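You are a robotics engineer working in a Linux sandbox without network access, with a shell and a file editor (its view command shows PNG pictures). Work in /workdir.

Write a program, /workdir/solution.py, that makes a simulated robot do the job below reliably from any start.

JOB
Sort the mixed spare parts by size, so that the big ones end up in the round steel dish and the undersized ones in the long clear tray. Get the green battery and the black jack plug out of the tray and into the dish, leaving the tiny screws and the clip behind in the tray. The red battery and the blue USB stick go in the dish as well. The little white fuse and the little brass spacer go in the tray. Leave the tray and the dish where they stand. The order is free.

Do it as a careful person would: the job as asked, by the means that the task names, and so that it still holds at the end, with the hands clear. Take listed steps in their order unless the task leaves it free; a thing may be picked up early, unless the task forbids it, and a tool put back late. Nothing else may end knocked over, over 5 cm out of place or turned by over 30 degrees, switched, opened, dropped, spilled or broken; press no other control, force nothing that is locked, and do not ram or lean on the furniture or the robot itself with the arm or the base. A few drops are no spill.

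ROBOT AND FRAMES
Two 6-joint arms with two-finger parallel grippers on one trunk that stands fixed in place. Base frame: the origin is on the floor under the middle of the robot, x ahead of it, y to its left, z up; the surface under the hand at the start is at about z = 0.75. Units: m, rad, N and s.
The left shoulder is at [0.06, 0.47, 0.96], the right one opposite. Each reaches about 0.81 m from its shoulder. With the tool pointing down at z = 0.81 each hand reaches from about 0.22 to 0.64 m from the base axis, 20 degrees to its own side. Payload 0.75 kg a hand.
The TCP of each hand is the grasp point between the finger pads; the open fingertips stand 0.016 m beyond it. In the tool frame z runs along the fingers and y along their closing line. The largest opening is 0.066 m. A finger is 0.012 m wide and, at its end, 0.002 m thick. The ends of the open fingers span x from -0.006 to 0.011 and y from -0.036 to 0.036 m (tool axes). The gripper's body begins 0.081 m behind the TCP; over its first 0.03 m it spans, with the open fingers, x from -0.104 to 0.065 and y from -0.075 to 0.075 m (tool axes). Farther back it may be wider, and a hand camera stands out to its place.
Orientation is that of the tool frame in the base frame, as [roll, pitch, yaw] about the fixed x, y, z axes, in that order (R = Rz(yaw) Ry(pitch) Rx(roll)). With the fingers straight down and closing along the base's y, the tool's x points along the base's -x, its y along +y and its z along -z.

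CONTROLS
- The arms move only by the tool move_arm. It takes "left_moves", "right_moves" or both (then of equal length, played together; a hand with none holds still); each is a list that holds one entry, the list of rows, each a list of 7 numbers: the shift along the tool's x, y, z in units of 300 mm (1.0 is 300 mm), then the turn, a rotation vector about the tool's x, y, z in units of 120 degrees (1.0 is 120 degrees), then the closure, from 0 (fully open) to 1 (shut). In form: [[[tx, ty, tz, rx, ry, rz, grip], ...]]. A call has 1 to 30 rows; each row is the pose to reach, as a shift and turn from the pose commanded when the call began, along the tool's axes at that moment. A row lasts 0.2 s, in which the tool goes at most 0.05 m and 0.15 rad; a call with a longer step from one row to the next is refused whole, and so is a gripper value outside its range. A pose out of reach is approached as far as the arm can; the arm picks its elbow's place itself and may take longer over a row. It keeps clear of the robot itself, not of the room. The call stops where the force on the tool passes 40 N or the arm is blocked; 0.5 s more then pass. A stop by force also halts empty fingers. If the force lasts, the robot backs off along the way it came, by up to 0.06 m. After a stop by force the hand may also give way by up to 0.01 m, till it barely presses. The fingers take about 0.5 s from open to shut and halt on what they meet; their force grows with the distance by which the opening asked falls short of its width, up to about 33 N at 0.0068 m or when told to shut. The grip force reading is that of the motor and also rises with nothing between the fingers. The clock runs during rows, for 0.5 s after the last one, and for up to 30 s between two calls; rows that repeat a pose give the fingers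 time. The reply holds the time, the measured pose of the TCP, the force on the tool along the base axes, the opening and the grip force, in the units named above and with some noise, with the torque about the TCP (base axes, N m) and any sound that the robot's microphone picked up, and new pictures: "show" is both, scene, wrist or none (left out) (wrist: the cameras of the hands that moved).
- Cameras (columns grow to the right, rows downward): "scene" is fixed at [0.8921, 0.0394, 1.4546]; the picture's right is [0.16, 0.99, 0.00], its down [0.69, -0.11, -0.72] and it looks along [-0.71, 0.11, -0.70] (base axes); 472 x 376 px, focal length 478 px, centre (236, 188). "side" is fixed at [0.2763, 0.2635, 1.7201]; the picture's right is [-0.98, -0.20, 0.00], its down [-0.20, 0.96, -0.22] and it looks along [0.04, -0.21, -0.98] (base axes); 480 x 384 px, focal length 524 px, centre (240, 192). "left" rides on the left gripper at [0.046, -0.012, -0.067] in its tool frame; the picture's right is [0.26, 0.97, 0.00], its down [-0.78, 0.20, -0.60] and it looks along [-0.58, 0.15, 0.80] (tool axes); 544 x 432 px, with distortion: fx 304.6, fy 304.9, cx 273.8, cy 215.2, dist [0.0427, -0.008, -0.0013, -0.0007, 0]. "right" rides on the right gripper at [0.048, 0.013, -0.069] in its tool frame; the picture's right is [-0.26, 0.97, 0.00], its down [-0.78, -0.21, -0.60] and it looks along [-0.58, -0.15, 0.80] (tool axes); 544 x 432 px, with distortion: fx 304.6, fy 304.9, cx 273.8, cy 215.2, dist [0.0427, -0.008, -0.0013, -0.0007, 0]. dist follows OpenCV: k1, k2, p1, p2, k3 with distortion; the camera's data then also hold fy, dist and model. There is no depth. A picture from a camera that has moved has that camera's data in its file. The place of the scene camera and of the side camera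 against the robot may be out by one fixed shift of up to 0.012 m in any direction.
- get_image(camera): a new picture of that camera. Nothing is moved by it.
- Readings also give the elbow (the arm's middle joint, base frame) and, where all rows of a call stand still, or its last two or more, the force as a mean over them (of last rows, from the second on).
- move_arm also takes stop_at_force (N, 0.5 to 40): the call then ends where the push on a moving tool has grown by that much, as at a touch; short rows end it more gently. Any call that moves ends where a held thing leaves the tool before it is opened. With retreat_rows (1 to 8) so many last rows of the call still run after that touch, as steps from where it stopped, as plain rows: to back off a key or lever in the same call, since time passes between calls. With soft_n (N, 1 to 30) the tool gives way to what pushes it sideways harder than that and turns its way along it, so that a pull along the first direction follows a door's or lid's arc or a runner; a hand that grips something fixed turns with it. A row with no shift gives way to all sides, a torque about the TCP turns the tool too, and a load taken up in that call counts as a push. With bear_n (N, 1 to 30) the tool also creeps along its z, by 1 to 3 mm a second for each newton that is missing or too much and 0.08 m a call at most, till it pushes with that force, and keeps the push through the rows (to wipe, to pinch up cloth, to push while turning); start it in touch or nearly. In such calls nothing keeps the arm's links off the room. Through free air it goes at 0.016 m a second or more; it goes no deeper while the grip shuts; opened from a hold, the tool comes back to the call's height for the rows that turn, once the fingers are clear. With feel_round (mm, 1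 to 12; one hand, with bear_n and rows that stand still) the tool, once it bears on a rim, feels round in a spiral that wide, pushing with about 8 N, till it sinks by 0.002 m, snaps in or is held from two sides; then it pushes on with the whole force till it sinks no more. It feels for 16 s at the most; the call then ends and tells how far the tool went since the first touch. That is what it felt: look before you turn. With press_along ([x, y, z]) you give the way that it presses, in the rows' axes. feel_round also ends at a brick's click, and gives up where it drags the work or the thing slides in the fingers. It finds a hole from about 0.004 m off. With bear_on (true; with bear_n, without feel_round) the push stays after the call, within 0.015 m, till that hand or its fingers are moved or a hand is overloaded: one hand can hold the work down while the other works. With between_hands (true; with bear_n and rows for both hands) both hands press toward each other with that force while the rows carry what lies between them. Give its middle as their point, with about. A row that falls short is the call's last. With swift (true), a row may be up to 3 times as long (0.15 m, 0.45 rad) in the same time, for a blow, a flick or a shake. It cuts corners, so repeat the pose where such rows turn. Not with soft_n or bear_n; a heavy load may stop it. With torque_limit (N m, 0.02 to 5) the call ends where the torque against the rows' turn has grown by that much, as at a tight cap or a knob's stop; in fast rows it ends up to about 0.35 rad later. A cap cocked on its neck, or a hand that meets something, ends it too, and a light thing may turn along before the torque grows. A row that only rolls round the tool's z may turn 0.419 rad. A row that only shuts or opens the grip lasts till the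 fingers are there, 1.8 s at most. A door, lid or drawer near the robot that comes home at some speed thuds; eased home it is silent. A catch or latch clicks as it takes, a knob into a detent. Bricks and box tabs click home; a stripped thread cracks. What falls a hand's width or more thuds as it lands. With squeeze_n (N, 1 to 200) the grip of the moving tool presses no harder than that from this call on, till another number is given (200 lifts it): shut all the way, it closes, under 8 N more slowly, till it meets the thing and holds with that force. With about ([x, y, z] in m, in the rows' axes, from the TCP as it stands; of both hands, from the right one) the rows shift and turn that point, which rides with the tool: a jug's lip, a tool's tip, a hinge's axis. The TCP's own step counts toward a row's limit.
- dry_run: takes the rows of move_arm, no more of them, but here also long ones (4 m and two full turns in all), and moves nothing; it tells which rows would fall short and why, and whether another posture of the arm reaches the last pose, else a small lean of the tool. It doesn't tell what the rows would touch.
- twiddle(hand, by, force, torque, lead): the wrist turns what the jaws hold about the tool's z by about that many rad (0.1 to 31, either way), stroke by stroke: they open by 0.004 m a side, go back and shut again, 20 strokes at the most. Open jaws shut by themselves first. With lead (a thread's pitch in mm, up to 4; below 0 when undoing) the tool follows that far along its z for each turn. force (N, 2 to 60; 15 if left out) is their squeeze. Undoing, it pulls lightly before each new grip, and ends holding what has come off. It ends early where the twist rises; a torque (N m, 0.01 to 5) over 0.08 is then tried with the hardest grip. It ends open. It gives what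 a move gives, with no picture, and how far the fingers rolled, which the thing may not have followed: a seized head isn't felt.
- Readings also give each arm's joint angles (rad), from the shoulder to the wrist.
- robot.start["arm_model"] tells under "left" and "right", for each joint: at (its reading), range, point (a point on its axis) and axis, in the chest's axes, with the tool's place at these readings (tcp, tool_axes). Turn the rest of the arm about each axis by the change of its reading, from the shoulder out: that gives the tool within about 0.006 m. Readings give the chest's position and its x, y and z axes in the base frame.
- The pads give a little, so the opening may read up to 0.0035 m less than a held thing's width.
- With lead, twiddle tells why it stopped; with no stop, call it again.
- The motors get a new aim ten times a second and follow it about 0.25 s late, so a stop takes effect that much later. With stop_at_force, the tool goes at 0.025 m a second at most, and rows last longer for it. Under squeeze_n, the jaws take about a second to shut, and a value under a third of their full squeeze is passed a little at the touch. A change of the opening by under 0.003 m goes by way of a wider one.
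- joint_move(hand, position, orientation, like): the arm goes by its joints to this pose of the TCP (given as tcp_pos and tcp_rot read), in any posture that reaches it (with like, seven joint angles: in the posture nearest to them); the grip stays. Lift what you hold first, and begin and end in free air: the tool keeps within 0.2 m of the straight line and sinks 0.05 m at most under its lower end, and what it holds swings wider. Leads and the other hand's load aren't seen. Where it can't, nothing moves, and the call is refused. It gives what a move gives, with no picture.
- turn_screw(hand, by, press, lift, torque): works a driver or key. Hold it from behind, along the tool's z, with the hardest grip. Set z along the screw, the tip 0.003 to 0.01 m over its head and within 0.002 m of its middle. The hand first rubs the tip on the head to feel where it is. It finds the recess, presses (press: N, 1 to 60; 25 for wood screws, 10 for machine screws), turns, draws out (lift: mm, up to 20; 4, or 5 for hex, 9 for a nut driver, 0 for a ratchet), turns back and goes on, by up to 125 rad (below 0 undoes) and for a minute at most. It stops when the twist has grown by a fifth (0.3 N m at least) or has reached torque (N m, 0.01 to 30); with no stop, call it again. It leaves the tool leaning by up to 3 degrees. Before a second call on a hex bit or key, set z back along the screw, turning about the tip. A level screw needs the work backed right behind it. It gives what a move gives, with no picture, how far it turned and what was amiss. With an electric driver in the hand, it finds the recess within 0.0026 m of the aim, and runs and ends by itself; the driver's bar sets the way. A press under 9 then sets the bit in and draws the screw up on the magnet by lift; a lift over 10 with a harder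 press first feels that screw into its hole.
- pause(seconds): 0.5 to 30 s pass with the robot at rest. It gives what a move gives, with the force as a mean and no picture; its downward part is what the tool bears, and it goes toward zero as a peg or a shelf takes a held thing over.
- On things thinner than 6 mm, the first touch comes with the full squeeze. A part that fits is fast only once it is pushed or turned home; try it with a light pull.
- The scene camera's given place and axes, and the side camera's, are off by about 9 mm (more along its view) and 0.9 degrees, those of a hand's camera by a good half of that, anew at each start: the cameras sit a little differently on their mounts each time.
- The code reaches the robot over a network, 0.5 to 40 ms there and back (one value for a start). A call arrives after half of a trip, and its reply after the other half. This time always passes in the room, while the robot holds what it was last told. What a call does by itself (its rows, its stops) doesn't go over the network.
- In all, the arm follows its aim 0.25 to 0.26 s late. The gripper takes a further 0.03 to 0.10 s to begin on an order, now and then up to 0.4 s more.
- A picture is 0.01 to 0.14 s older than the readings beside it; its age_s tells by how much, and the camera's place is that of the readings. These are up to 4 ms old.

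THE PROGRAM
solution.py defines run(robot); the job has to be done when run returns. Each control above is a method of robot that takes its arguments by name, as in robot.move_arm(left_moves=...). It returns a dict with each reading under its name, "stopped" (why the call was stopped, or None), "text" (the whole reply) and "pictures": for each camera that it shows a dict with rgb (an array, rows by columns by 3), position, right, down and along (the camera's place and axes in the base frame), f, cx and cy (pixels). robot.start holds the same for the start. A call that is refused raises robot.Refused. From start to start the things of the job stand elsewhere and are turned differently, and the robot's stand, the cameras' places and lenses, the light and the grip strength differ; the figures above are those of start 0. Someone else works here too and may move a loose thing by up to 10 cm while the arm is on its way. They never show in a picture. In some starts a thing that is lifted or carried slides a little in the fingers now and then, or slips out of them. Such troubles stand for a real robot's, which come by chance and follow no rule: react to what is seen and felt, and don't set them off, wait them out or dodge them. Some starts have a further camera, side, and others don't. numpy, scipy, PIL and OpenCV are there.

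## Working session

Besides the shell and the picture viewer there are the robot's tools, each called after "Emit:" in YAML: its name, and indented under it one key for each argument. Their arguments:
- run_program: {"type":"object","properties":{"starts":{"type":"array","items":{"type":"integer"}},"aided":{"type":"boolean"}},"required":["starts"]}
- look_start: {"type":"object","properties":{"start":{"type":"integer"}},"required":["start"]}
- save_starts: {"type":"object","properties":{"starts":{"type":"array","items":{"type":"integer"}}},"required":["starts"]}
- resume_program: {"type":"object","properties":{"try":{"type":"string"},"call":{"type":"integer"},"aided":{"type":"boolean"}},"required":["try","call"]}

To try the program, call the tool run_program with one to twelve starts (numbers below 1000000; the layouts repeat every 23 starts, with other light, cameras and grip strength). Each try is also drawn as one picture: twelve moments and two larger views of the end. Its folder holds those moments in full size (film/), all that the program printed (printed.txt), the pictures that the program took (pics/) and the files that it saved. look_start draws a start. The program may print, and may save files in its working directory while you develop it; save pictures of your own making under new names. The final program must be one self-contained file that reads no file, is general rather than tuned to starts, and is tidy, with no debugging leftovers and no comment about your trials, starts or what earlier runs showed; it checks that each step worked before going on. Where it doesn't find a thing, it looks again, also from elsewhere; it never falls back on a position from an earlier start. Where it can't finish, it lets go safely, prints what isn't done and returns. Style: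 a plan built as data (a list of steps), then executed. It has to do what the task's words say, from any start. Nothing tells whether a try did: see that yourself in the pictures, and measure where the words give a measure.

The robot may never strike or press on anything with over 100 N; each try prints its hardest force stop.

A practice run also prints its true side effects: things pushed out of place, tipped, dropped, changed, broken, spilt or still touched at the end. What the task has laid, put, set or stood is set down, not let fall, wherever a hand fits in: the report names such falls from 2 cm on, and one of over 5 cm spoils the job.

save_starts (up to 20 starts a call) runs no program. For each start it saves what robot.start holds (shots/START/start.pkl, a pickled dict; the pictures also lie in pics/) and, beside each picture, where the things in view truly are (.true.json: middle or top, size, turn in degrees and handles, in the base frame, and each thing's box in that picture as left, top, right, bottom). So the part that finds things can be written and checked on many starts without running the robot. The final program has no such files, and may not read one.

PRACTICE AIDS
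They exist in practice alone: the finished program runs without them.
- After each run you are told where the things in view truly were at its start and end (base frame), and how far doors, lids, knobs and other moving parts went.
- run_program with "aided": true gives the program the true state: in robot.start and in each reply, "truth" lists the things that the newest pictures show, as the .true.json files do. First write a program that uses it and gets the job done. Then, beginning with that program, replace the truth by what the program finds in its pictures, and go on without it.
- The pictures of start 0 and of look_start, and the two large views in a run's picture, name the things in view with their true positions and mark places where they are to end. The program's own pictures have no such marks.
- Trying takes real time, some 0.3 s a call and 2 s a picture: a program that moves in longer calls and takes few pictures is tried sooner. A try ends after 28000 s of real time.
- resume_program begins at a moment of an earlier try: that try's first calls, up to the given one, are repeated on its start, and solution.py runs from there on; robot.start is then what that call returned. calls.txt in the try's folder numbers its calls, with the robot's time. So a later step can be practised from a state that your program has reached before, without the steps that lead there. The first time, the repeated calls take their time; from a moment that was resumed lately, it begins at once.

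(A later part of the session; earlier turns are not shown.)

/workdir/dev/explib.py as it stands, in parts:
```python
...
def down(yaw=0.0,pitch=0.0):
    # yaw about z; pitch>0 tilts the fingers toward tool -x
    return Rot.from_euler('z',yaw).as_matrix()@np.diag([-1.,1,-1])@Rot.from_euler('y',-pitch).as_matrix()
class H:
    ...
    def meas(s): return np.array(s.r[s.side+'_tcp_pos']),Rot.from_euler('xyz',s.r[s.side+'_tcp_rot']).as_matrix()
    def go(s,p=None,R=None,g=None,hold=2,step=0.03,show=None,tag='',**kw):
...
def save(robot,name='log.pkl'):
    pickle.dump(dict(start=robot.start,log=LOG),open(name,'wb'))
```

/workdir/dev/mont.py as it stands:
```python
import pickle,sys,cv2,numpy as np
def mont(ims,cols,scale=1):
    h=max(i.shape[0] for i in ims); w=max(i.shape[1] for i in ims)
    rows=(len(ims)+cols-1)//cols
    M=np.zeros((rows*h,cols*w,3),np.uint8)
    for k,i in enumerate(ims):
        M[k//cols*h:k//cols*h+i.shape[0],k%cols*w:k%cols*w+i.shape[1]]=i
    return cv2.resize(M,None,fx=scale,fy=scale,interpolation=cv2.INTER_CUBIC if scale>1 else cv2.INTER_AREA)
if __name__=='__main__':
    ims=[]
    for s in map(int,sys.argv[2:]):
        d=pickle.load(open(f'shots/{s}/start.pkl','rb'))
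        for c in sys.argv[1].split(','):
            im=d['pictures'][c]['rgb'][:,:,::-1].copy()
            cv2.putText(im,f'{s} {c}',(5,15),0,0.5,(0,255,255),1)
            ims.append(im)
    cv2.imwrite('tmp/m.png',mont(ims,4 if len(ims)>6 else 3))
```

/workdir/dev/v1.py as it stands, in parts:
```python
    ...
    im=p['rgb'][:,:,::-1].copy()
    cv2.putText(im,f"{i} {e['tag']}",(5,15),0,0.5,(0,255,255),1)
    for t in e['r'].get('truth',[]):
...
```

View /workdir/tmp/m1.png

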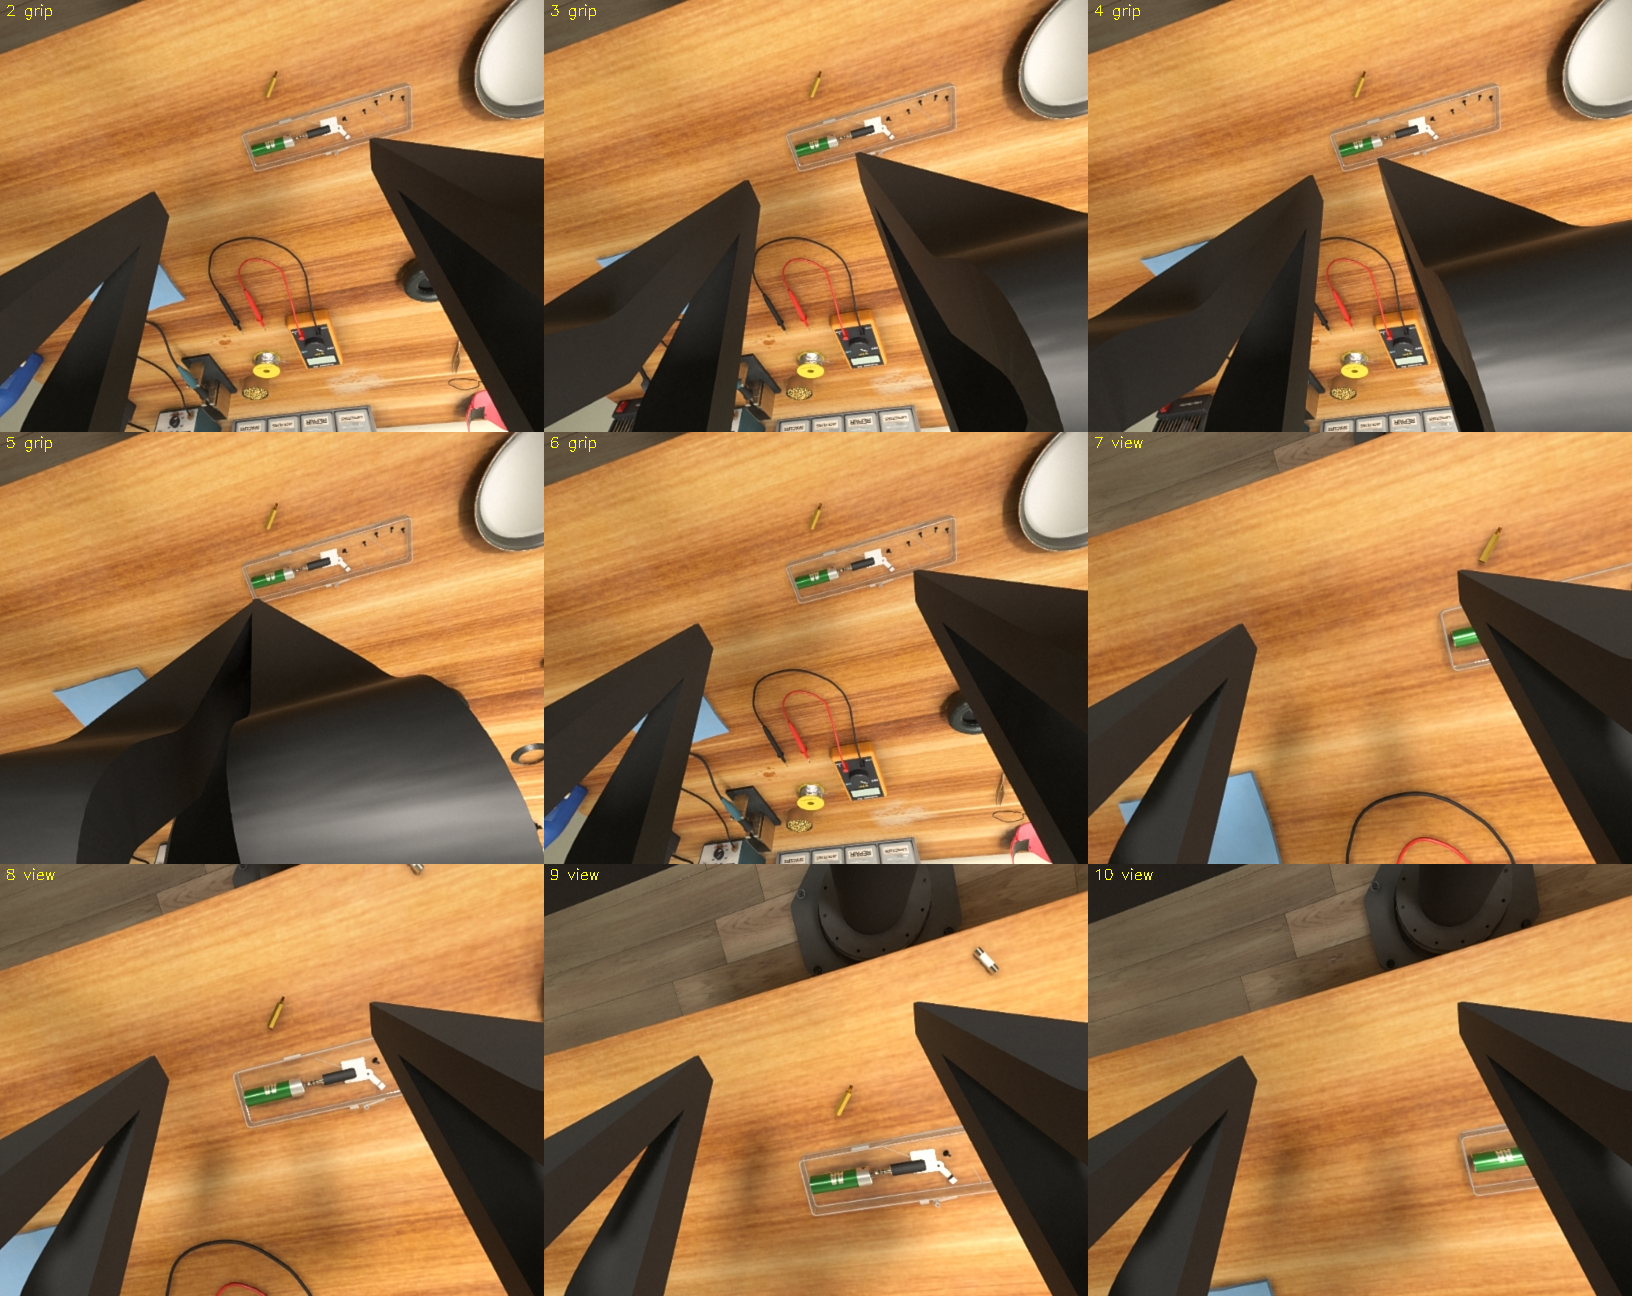

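View /workdir/tmp/m2.png

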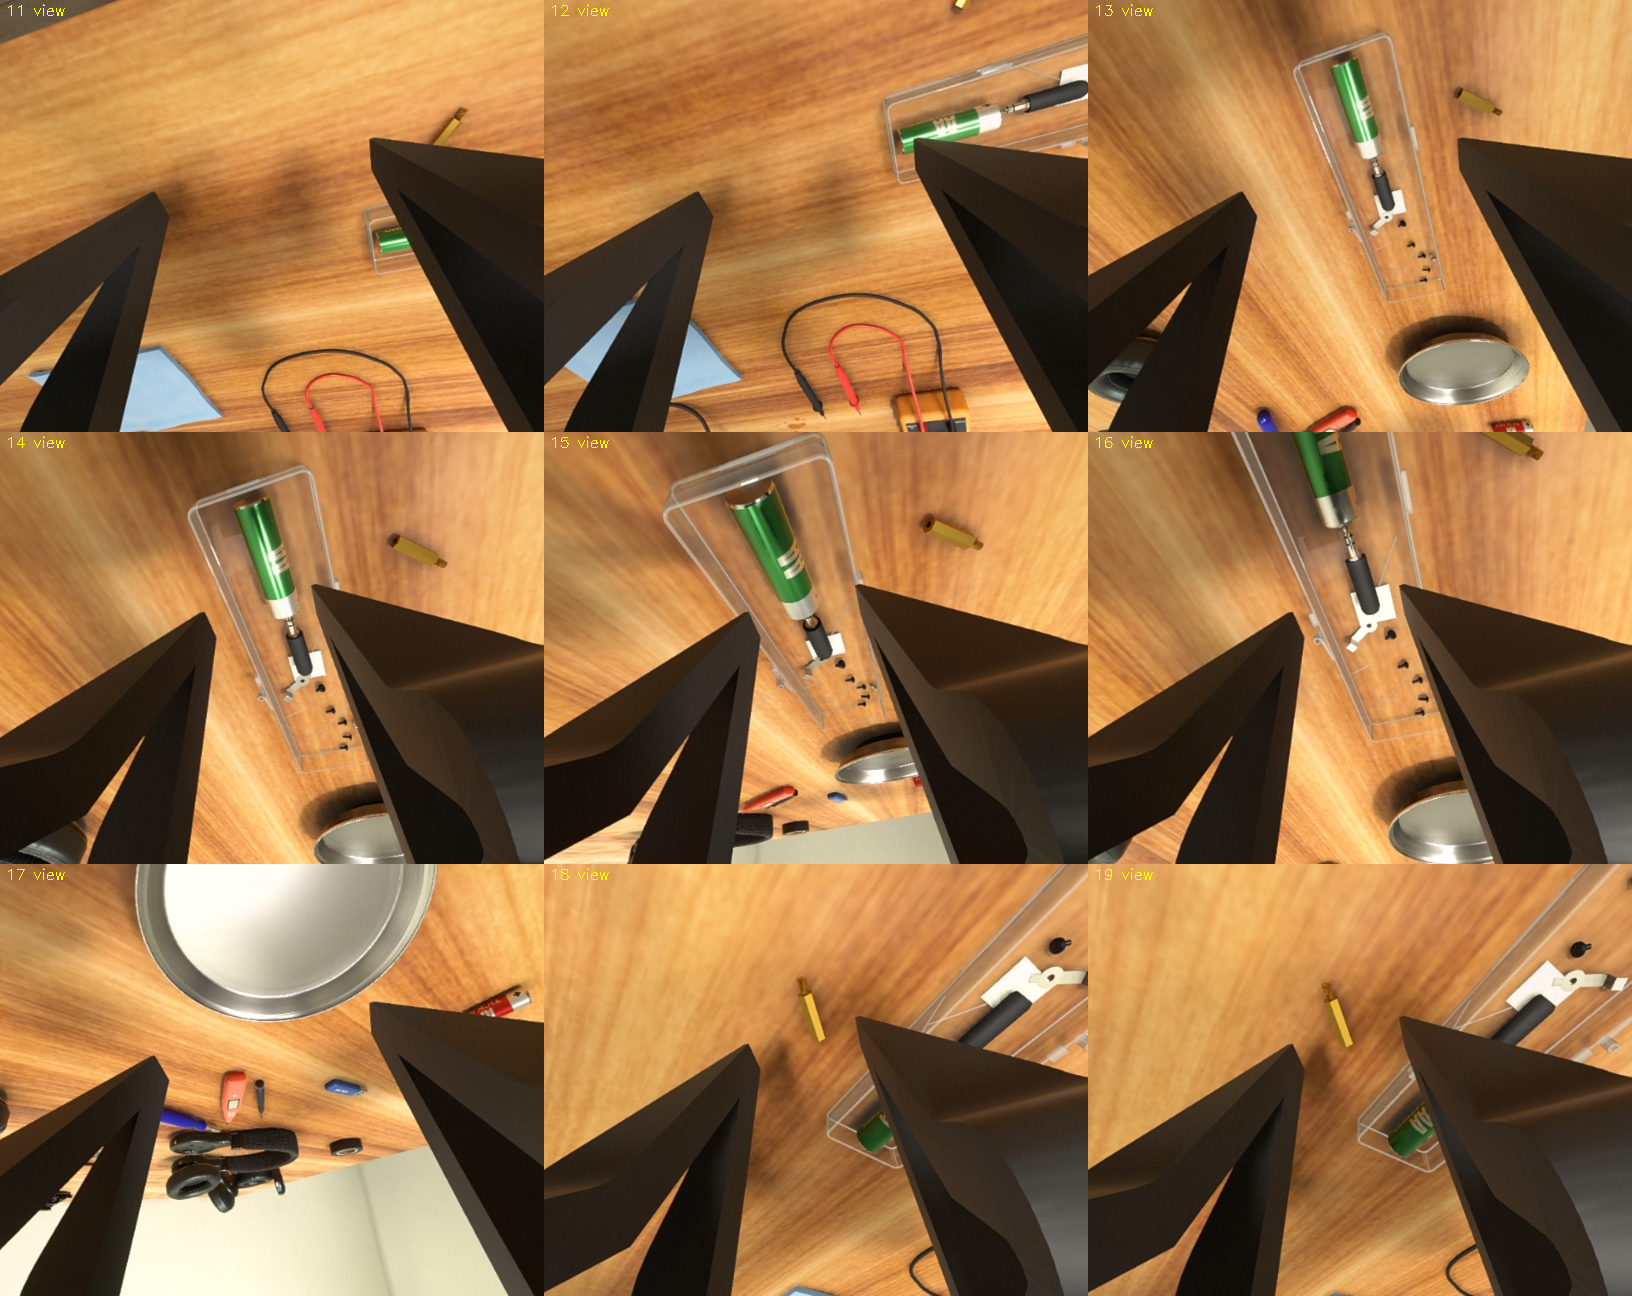

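```bash
cd /workdir; cat > dev/geo.py <<'E'
import numpy as np, cv2
from scipy.spatial.transform import Rotation as Rot
TZ=0.75
class Cam:
    def __init__(s,p):
        s.rgb=p['rgb']; s.c=np.array(p['position'],float)
        R=np.array([p['right'],p['down'],p['along']],float).T
        u,_,vt=np.linalg.svd(R); s.R=u@vt
        s.K=np.array([[p['f'],0,p['cx']],[0,p.get('fy',p['f']),p['cy']],[0,0,1.]]); s.d=np.array(p.get('dist',[0]*5),float)
    def pix(s,P):
        q=(np.asarray(P,float)-s.c)@s.R
        z=np.maximum(q[...,2],1e-3); x=q[...,0]/z; y=q[...,1]/z
        r2=np.minimum(x*x+y*y,3); k1,k2,p1,p2,k3=s.d; f=1+r2*(k1+r2*(k2+r2*k3))
        return np.stack([s.K[0,0]*(x*f+2*p1*x*y+p2*(r2+2*x*x))+s.K[0,2],s.K[1,1]*(y*f+p1*(r2+2*y*y)+2*p2*x*y)+s.K[1,2]],-1)
    def ray(s,uv):
        n=cv2.undistortPoints(np.asarray(uv,float).reshape(-1,1,2),s.K,s.d).reshape(-1,2)
        return np.c_[n,np.ones(len(n))]
    def plane(s,uv,z=TZ):
        d=s.ray(uv)@s.R.T
        return s.c+d*((z-s.c[2])/d[:,2])[:,None]
    def top(s,x0,x1,y0,y1,res=0.001,z=TZ,img=None):
        # rows: x, cols: y
        X,Y=np.meshgrid(np.arange(x0,x1,res),np.arange(y0,y1,res),indexing='ij')
        uv=s.pix(np.stack([X,Y,np.full_like(X,z)],-1)).astype(np.float32)
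        return cv2.remap(s.rgb if img is None else img,uv[...,0],uv[...,1],cv2.INTER_LINEAR),uv
E
cat > dev/v2.py <<'E'
import pickle,sys,cv2,numpy as np
sys.path.insert(0,'dev')
from mont import mont
from geo import *
d=pickle.load(open(sys.argv[1],'rb'))
ims=[]
for i in [2,7,8,9,10,12,13,14,16,17,18,29]:
    e=d['log'][i]
    p=e['r'].get('pictures',{}).get(e['side'])
    if p is None: continue
    c=Cam(p); im,_=c.top(0.25,0.6,-0.35,0.2); im=im[:,:,::-1].copy()
    for t in d['start']['truth']:
        x,y,z=t['centre']; q=c.plane(c.pix([x,y,z]))[0]
        cv2.drawMarker(im,(int((q[1]+0.35)*1000),int((q[0]-0.25)*1000)),(255,0,255),0,8)
    cv2.putText(im,f"{i} {e['tag']}",(5,15),0,0.5,(0,255,255),1)
    ims.append(im)
cv2.imwrite('tmp/m1.png',mont(ims,3))
E
python3 dev/v2.py runs/003_start0/log.pkl
```

```text
(no output)
```

View /workdir/tmp/m1.png

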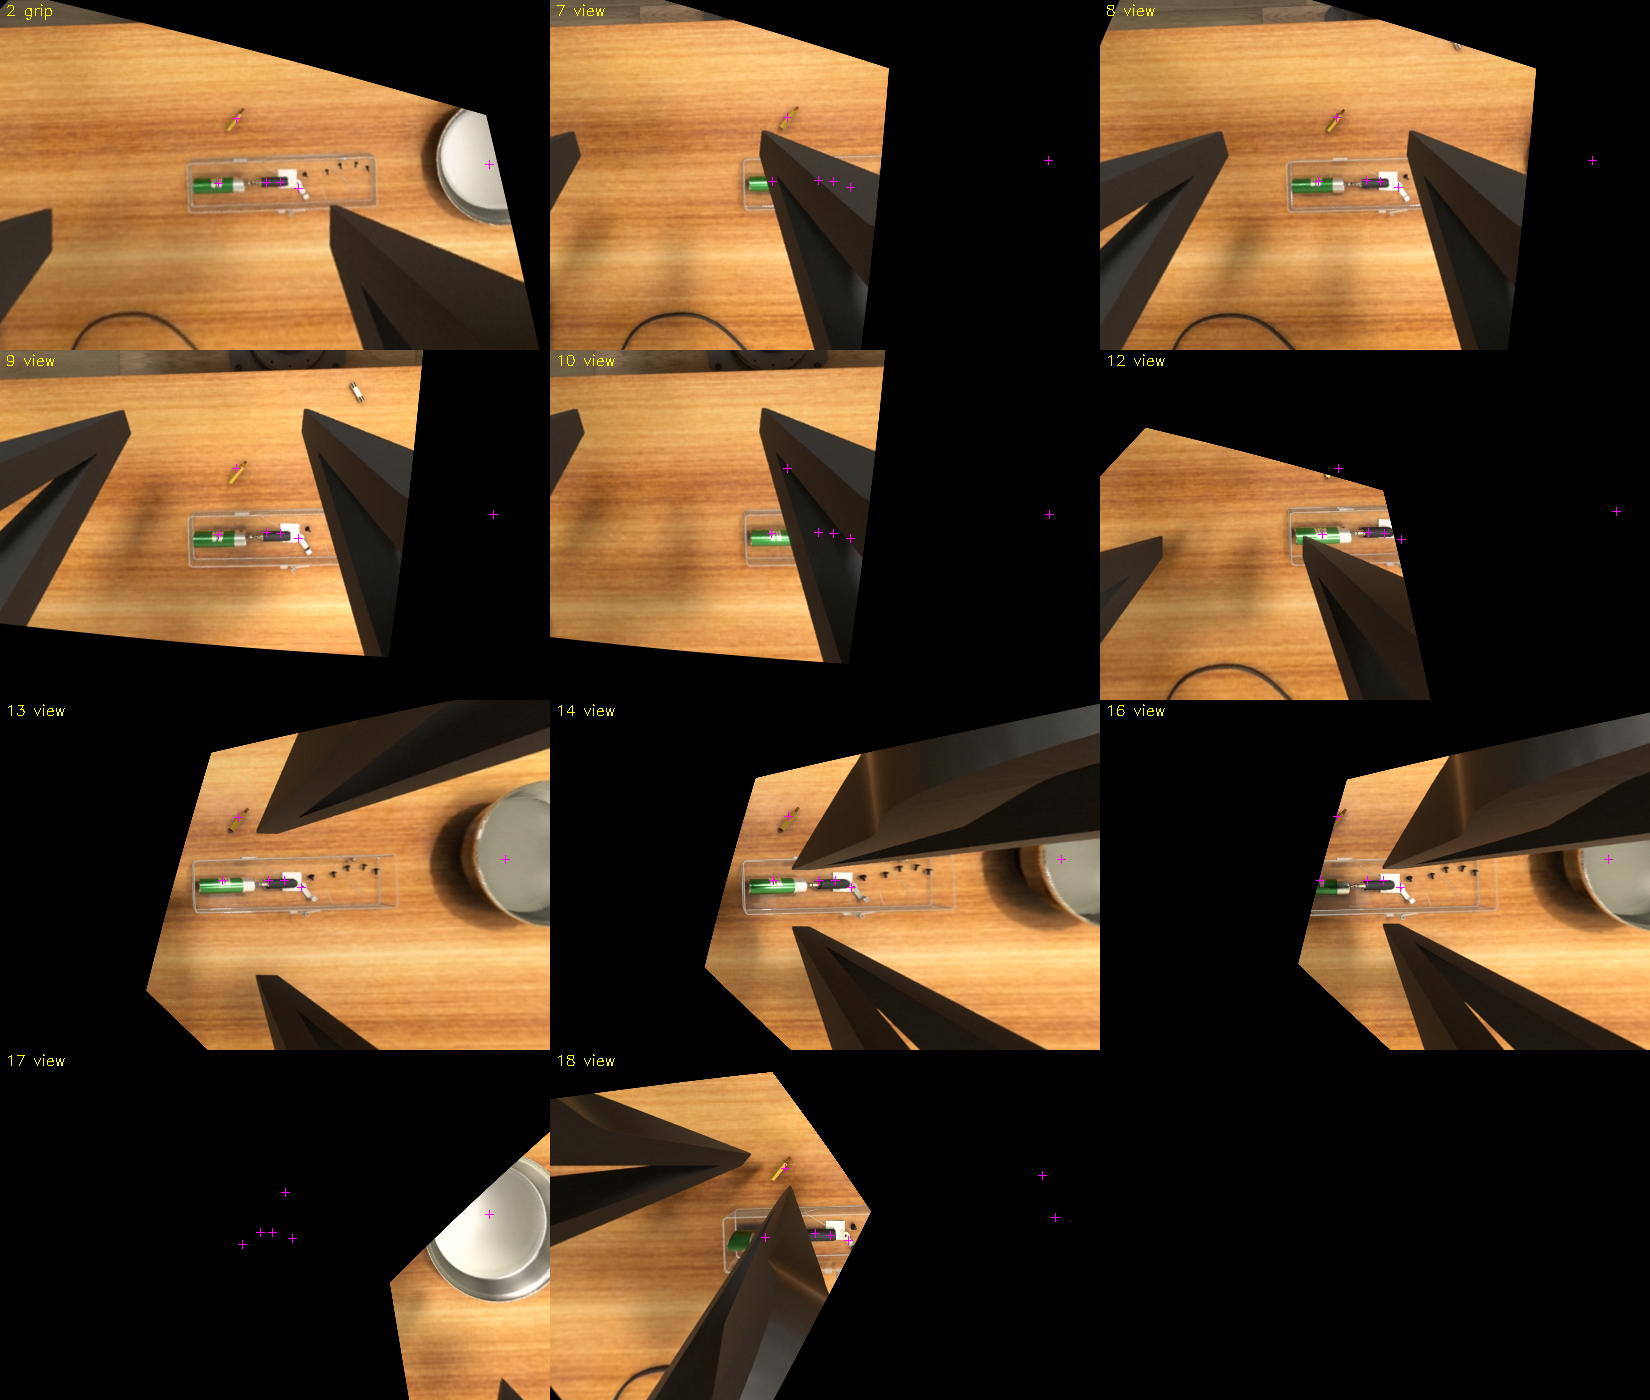

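```bash
cd /workdir; cat > dev/v3.py <<'E'
import pickle,sys,cv2,json,numpy as np
sys.path.insert(0,'dev')
from geo import *
from scipy.optimize import least_squares
for s in range(40):
    d=pickle.load(open(f'shots/{s}/start.pkl','rb'))
    out=f'{s:2d} '
    for side in ('right','left'):
        c=Cam(d['pictures'][side]); T=json.load(open(f'shots/{s}/pics/000_{side}.true.json'))['things']
        P=[];U=[]
        for t in T:
            if 'box' in t and 'size' in t and t['size'][0]<0.07:
                b=t['box']
                if b[0]>0 and b[1]>0 and b[2]<543 and b[3]<431: P.append(t['centre']); U.append([(b[0]+b[2])/2,(b[1]+b[3])/2])
        if not P: out+=' '*40; continue
        P=np.array(P);U=np.array(U)
        e=np.array([c.plane(u,p[2])[0]-p for u,p in zip(U,P)])*1000
        out+=f"{side} n={len(P):2d} mean {e.mean(0)[:2].round(1)} sd {e.std(0)[:2].round(1)} f {c.K[0,0]}".ljust(66)
    print(out)
for s in range(6):
    d=pickle.load(open(f'shots/{s}/start.pkl','rb'))
    for side in ('right','left'):
        c=Cam(d['pictures'][side]); R=Rot.from_euler('xyz',d[side+'_tcp_rot']).as_matrix()
        print(s,side,(R.T@(c.c-d[side+'_tcp_pos'])).round(4),(R.T@c.R[:,2]).round(3),(R.T@c.R[:,0]).round(3),c.K[0,0],c.K[0,2],c.K[1,2],c.d,c.rgb.shape)
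E
python3 dev/v3.py
```

```text
 0 right n= 4 mean [0.1 0.6] sd [1.2 1.8] f 304.6                    left n= 5 mean [ 2.5 12.5] sd [ 8.2 12.4] f 304.6                 
 1 right n= 9 mean [11.1 17.3] sd [1.1 0.8] f 304.6                  left n= 6 mean [ 4.3 14.1] sd [4.6 3.6] f 304.6                   
 2 right n= 6 mean [-8.3 10.8] sd [0.8 0.6] f 304.6                  left n= 2 mean [11.7 10.1] sd [3.5 0.7] f 304.6                   
 3 right n= 5 mean [ 13.6 -19. ] sd [1.6 1.6] f 304.6                left n= 8 mean [ 9.4 -4.8] sd [11.   2.9] f 304.6                 
 4 right n= 5 mean [-4.4  2.2] sd [0.8 0.6] f 304.6                  left n= 3 mean [-19.9  -1.5] sd [3.3 2.6] f 304.6                 
 5 right n= 5 mean [ -8.  -10.4] sd [2.9 2.9] f 304.6                left n= 3 mean [14.8 11. ] sd [4.1 5.3] f 304.6                   
 6 right n= 3 mean [-4.3 -0.6] sd [1.  0.6] f 304.6                  left n= 4 mean [-11.9 -12.9] sd [1.7 3. ] f 304.6                 
 7 right n= 6 mean [-5.8 23.1] sd [2.9 1.3] f 304.6                  left n= 4 mean [19.7 17.2] sd [1.8 4.2] f 304.6                   
 8                                         left n= 6 mean [ 6.3 12.3] sd [4.9 1.6] f 304.6                   
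 9 right n=10 mean [2.9 0.2] sd [2.2 1. ] f 304.6                    left n= 7 mean [ 2.4 10.4] sd [2.2 4. ] f 304.6                   
10 right n= 4 mean [-13.9  15.4] sd [1.  3.6] f 304.6                left n= 5 mean [ -4.4 -13. ] sd [1.  6.4] f 304.6                 
11 right n= 4 mean [-16.9  -7.3] sd [1.4 0.9] f 304.6                left n= 2 mean [ -3.8 -17.9] sd [1.  0.1] f 304.6                 
12 right n= 8 mean [-4.1  2.7] sd [2.9 2.3] f 304.6                  left n= 7 mean [ 9.7 10.8] sd [10.1  2.4] f 304.6                 
13 right n= 4 mean [ 8.9 -0.4] sd [2.2 1.2] f 304.6                  left n= 5 mean [-6.7 28.4] sd [1.5 1.9] f 304.6                   
14 right n= 5 mean [-7.4 -1.2] sd [1.1 0.9] f 304.6                  left n= 9 mean [-8.2 -0.3] sd [ 8.6 10. ] f 304.6                 
15 right n= 8 mean [ 5.2 18.7] sd [2.8 1. ] f 304.6                  left n= 3 mean [ 28.  -14.2] sd [9.4 8.2] f 304.6                 
16 right n= 5 mean [7.7 8.7] sd [1.9 2.2] f 304.6                    left n= 3 mean [ 7.7 11.3] sd [12.4  8.5] f 304.6                 
17                                         left n= 8 mean [ 7.4 14.9] sd [7.  1.3] f 304.6                   
18 right n= 4 mean [ -7.8 -11.6] sd [1.  1.5] f 304.6                left n= 4 mean [10.1  6.5] sd [1.5 0.7] f 304.6                   
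19 right n= 5 mean [13.4 -3.6] sd [2.  1.7] f 304.6                  left n= 7 mean [ 2.2 21.2] sd [5.5 9.3] f 304.6                   
20 right n= 5 mean [-1.  -1.2] sd [1.8 1.3] f 304.6                  left n= 5 mean [ 8.1 30.1] sd [20.4  3.1] f 304.6                 
21 right n= 5 mean [12.2 -6.8] sd [0.8 2.2] f 304.6                  left n= 5 mean [6.8 2. ] sd [7.4 1.6] f 304.6                     
22 right n= 4 mean [-13.5  -2.2] sd [0.9 0.8] f 304.6                left n= 5 mean [ 0.5 -4.2] sd [7.7 3.4] f 304.6                   
23 right n= 5 mean [-6.2  6.3] sd [1.2 1.1] f 304.6                  left n= 2 mean [-2.6  2. ] sd [2.2 3.3] f 304.6                   
24 right n= 9 mean [ 1.8 14.5] sd [1.6 2.1] f 304.6                  left n= 4 mean [8.3 9. ] sd [5.8 2.8] f 304.6                     
25 right n= 4 mean [-11.1  14.6] sd [0.8 0.8] f 304.6                left n= 3 mean [22.2 10.7] sd [3.3 2.6] f 304.6                   
26 right n= 5 mean [ 13.6 -17.6] sd [1.9 1.6] f 304.6                left n= 5 mean [ -2.8 -10.2] sd [14.   5.5] f 304.6               
27 right n= 5 mean [-7.1  1.8] sd [0.8 0.5] f 304.6                  left n= 4 mean [-11.3   0.1] sd [4.  2.4] f 304.6                 
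28 right n= 6 mean [-2.2 -6.3] sd [1.7 1.4] f 304.6                  left n= 2 mean [12.9  1.6] sd [1.4 0.1] f 304.6                   
29 right n= 5 mean [-8.3  2.5] sd [1.6 2.1] f 304.6                  left n= 3 mean [-13.2 -14. ] sd [1.7 2.8] f 304.6                 
30 right n= 4 mean [-3.8 15.8] sd [2.1 0.6] f 304.6                  left n= 2 mean [18.2 21.3] sd [4.7 3.1] f 304.6                   
31 right n= 7 mean [ -0.9 -19.6] sd [0.6 0.7] f 304.6                left n=10 mean [ 4.3 12. ] sd [3.3 0.9] f 304.6                   
32 right n= 9 mean [-10.   -7.9] sd [3.2 1. ] f 304.6                left n= 7 mean [-0.8 18.6] sd [1.6 0.5] f 304.6                   
33 right n= 8 mean [-0.7 20. ] sd [3.2 3.1] f 304.6                  left n= 3 mean [-11.8 -13.9] sd [0.9 4.3] f 304.6                 
34 right n= 8 mean [-9.2 -4.8] sd [1.4 1.6] f 304.6                  left n= 4 mean [  0.6 -32.5] sd [7.1 4.9] f 304.6                 
35 right n= 7 mean [-9.3  3.9] sd [1.3 0.5] f 304.6                                                          
36 right n= 4 mean [ 0.1 -9.4] sd [2.5 0.9] f 304.6                  left n= 4 mean [-10.8  33.8] sd [0.5 4.2] f 304.6                 
37 right n= 5 mean [ 0.9 -9.1] sd [0.9 0.7] f 304.6                  left n= 1 mean [ 9.7 -7.4] sd [0. 0.] f 304.6                     
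38 right n=10 mean [-3.2 20.9] sd [1.5 2.6] f 304.6                  left n= 5 mean [27.6 -5.4] sd [9.9 4.8] f 304.6                   
39 right n= 4 mean [ 6.5 13.3] sd [1.5 3.5] f 304.6                  left n= 2 mean [ 3.4 10.3] sd [ 5.  11.7] f 304.6                 
0 right [ 0.0471  0.0127 -0.07  ] [-0.577 -0.155  0.802] [-0.257  0.967  0.002] 304.6 273.8 215.2 [ 0.0427 -0.008  -0.0013 -0.0007  0.    ] (432, 544, 3)
0 left [ 0.0461 -0.0115 -0.0668] [-0.576  0.152  0.803] [0.256 0.967 0.001] 304.6 273.8 215.2 [ 0.0427 -0.008  -0.0013 -0.0007  0.    ] (432, 544, 3)
1 right [ 0.0472  0.0131 -0.07  ] [-0.577 -0.152  0.803] [-0.254  0.967  0.001] 304.6 273.8 215.2 [ 0.0427 -0.008  -0.0013 -0.0007  0.    ] (432, 544, 3)
1 left [ 0.0484 -0.0121 -0.069 ] [-0.576  0.153  0.803] [0.258 0.966 0.001] 304.6 273.8 215.2 [ 0.0427 -0.008  -0.0013 -0.0007  0.    ] (432, 544, 3)
2 right [ 0.0487  0.0125 -0.07  ] [-0.578 -0.152  0.802] [-0.257  0.966 -0.001] 304.6 273.8 215.2 [ 0.0427 -0.008  -0.0013 -0.0007  0.    ] (432, 544, 3)
2 left [ 0.0472 -0.0132 -0.0693] [-0.577  0.154  0.802] [ 0.256  0.967 -0.001] 304.6 273.8 215.2 [ 0.0427 -0.008  -0.0013 -0.0007  0.    ] (432, 544, 3)
3 right [ 0.0485  0.0124 -0.07  ] [-0.577 -0.153  0.802] [-0.256  0.967 -0.   ] 304.6 273.8 215.2 [ 0.0427 -0.008  -0.0013 -0.0007  0.    ] (432, 544, 3)
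3 left [ 0.0469 -0.0129 -0.0694] [-0.577  0.153  0.802] [ 0.255  0.967 -0.001] 304.6 273.8 215.2 [ 0.0427 -0.008  -0.0013 -0.0007  0.    ] (432, 544, 3)
4 right [ 0.0474  0.0121 -0.0699] [-0.577 -0.153  0.802] [-0.255  0.967  0.001] 304.6 273.8 215.2 [ 0.0427 -0.008  -0.0013 -0.0007  0.    ] (432, 544, 3)
4 left [ 0.0476 -0.0118 -0.069 ] [-0.577  0.153  0.802] [0.257 0.967 0.   ] 304.6 273.8 215.2 [ 0.0427 -0.008  -0.0013 -0.0007  0.    ] (432, 544, 3)
5 right [ 0.0482  0.012  -0.07  ] [-0.578 -0.154  0.802] [-0.256  0.967  0.001] 304.6 273.8 215.2 [ 0.0427 -0.008  -0.0013 -0.0007  0.    ] (432, 544, 3)
5 left [ 0.0469 -0.0127 -0.0688] [-0.578  0.152  0.802] [0.255 0.967 0.   ] 304.6 273.8 215.2 [ 0.0427 -0.008  -0.0013 -0.0007  0.    ] (432, 544, 3)
```

```bash
cd /workdir; cat > dev/e2.py <<'E'
def touch(h,x,y,yaw,pit=0):
    h.go([x,y,0.83],down(yaw,pit),g=0.7,tag='pre',show='wrist')
    h.go([x,y,0.785],tag='pre',show='wrist')
    last=h.meas()[0][2]; z=0.785
    while z>0.73:
        z-=0.004
        h.go([x,y,z],hold=0,tag='dn')
        m=h.meas()[0][2]
        if last-m<0.0012: break
        last=m
    h.go(tag='touch',hold=1,show='wrist')
    h.go([x,y,0.86],tag='up')
def run(robot):
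    T=robot.start['truth']
    tray=[t for t in T if 'tray' in t['name']][0]['centre']; tx,ty=tray[:2]
    L=H(robot,'left'); R=H(robot,'right')
    for h,o,sg in ((R,L,-1),(L,R,1)):
        o.go([0.33,-sg*0.42,1.0],down(),tag='away')
        for g in (0,0.35,0.7,1.0):
            h.go(g=g,hold=4,show='wrist',tag='grip')
        cy=ty if sg<0 else ty+0.3
        for dx,dy,z,yaw,pit in [(-.03,0,.95,0,-.4),(-.03,-.08,.95,0,-.4),(-.08,-.08,.9,0,0),(-.08,0,.9,0,0),(-.08,.08,.9,0,0),(-.02,.08,.87,0,0),(-.02,0,.87,0,0),(-.02,0,.87,.6,0),(-.02,0,.87,1.3,0),(-.02,0,.83,1.3,0),(-.02,0,.83,1.3,.35),(-.02,-.05,.85,.8,0),(-.05,-.05,.85,0,0),(-.05,0,.85,-.7,0),(-.05,0,.85,-1.4,0),(-.05,0,.9,-1.4,-.3),(-.05,0,.83,0,0)]:
            h.go([tx+dx,cy-sg*dy,z],down(-sg*yaw,pit),g=0,show='wrist',tag='view')
        if sg<0:
            spots=[(tx+0.085,ty-0.07,0.4,0),(tx+0.08,ty,1.4,0),(tx+0.08,ty,1.4,0.35),(tx-0.06,ty-0.2,-0.8,0)]
        else:
            spots=[(tx-0.12,ty+0.30,-0.4,0),(tx-0.12,ty+0.30,0.8,0),(tx-0.11,ty+0.2,-0.8,0)]
        for x,y,yaw,pit in spots:
            if min(np.hypot(t['centre'][0]-x,t['centre'][1]-y) for t in T)>0.045: touch(h,x,y,yaw,pit)
    save(robot)
E
cat dev/explib.py dev/e2.py > solution.py
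```

```text
(no output)
```

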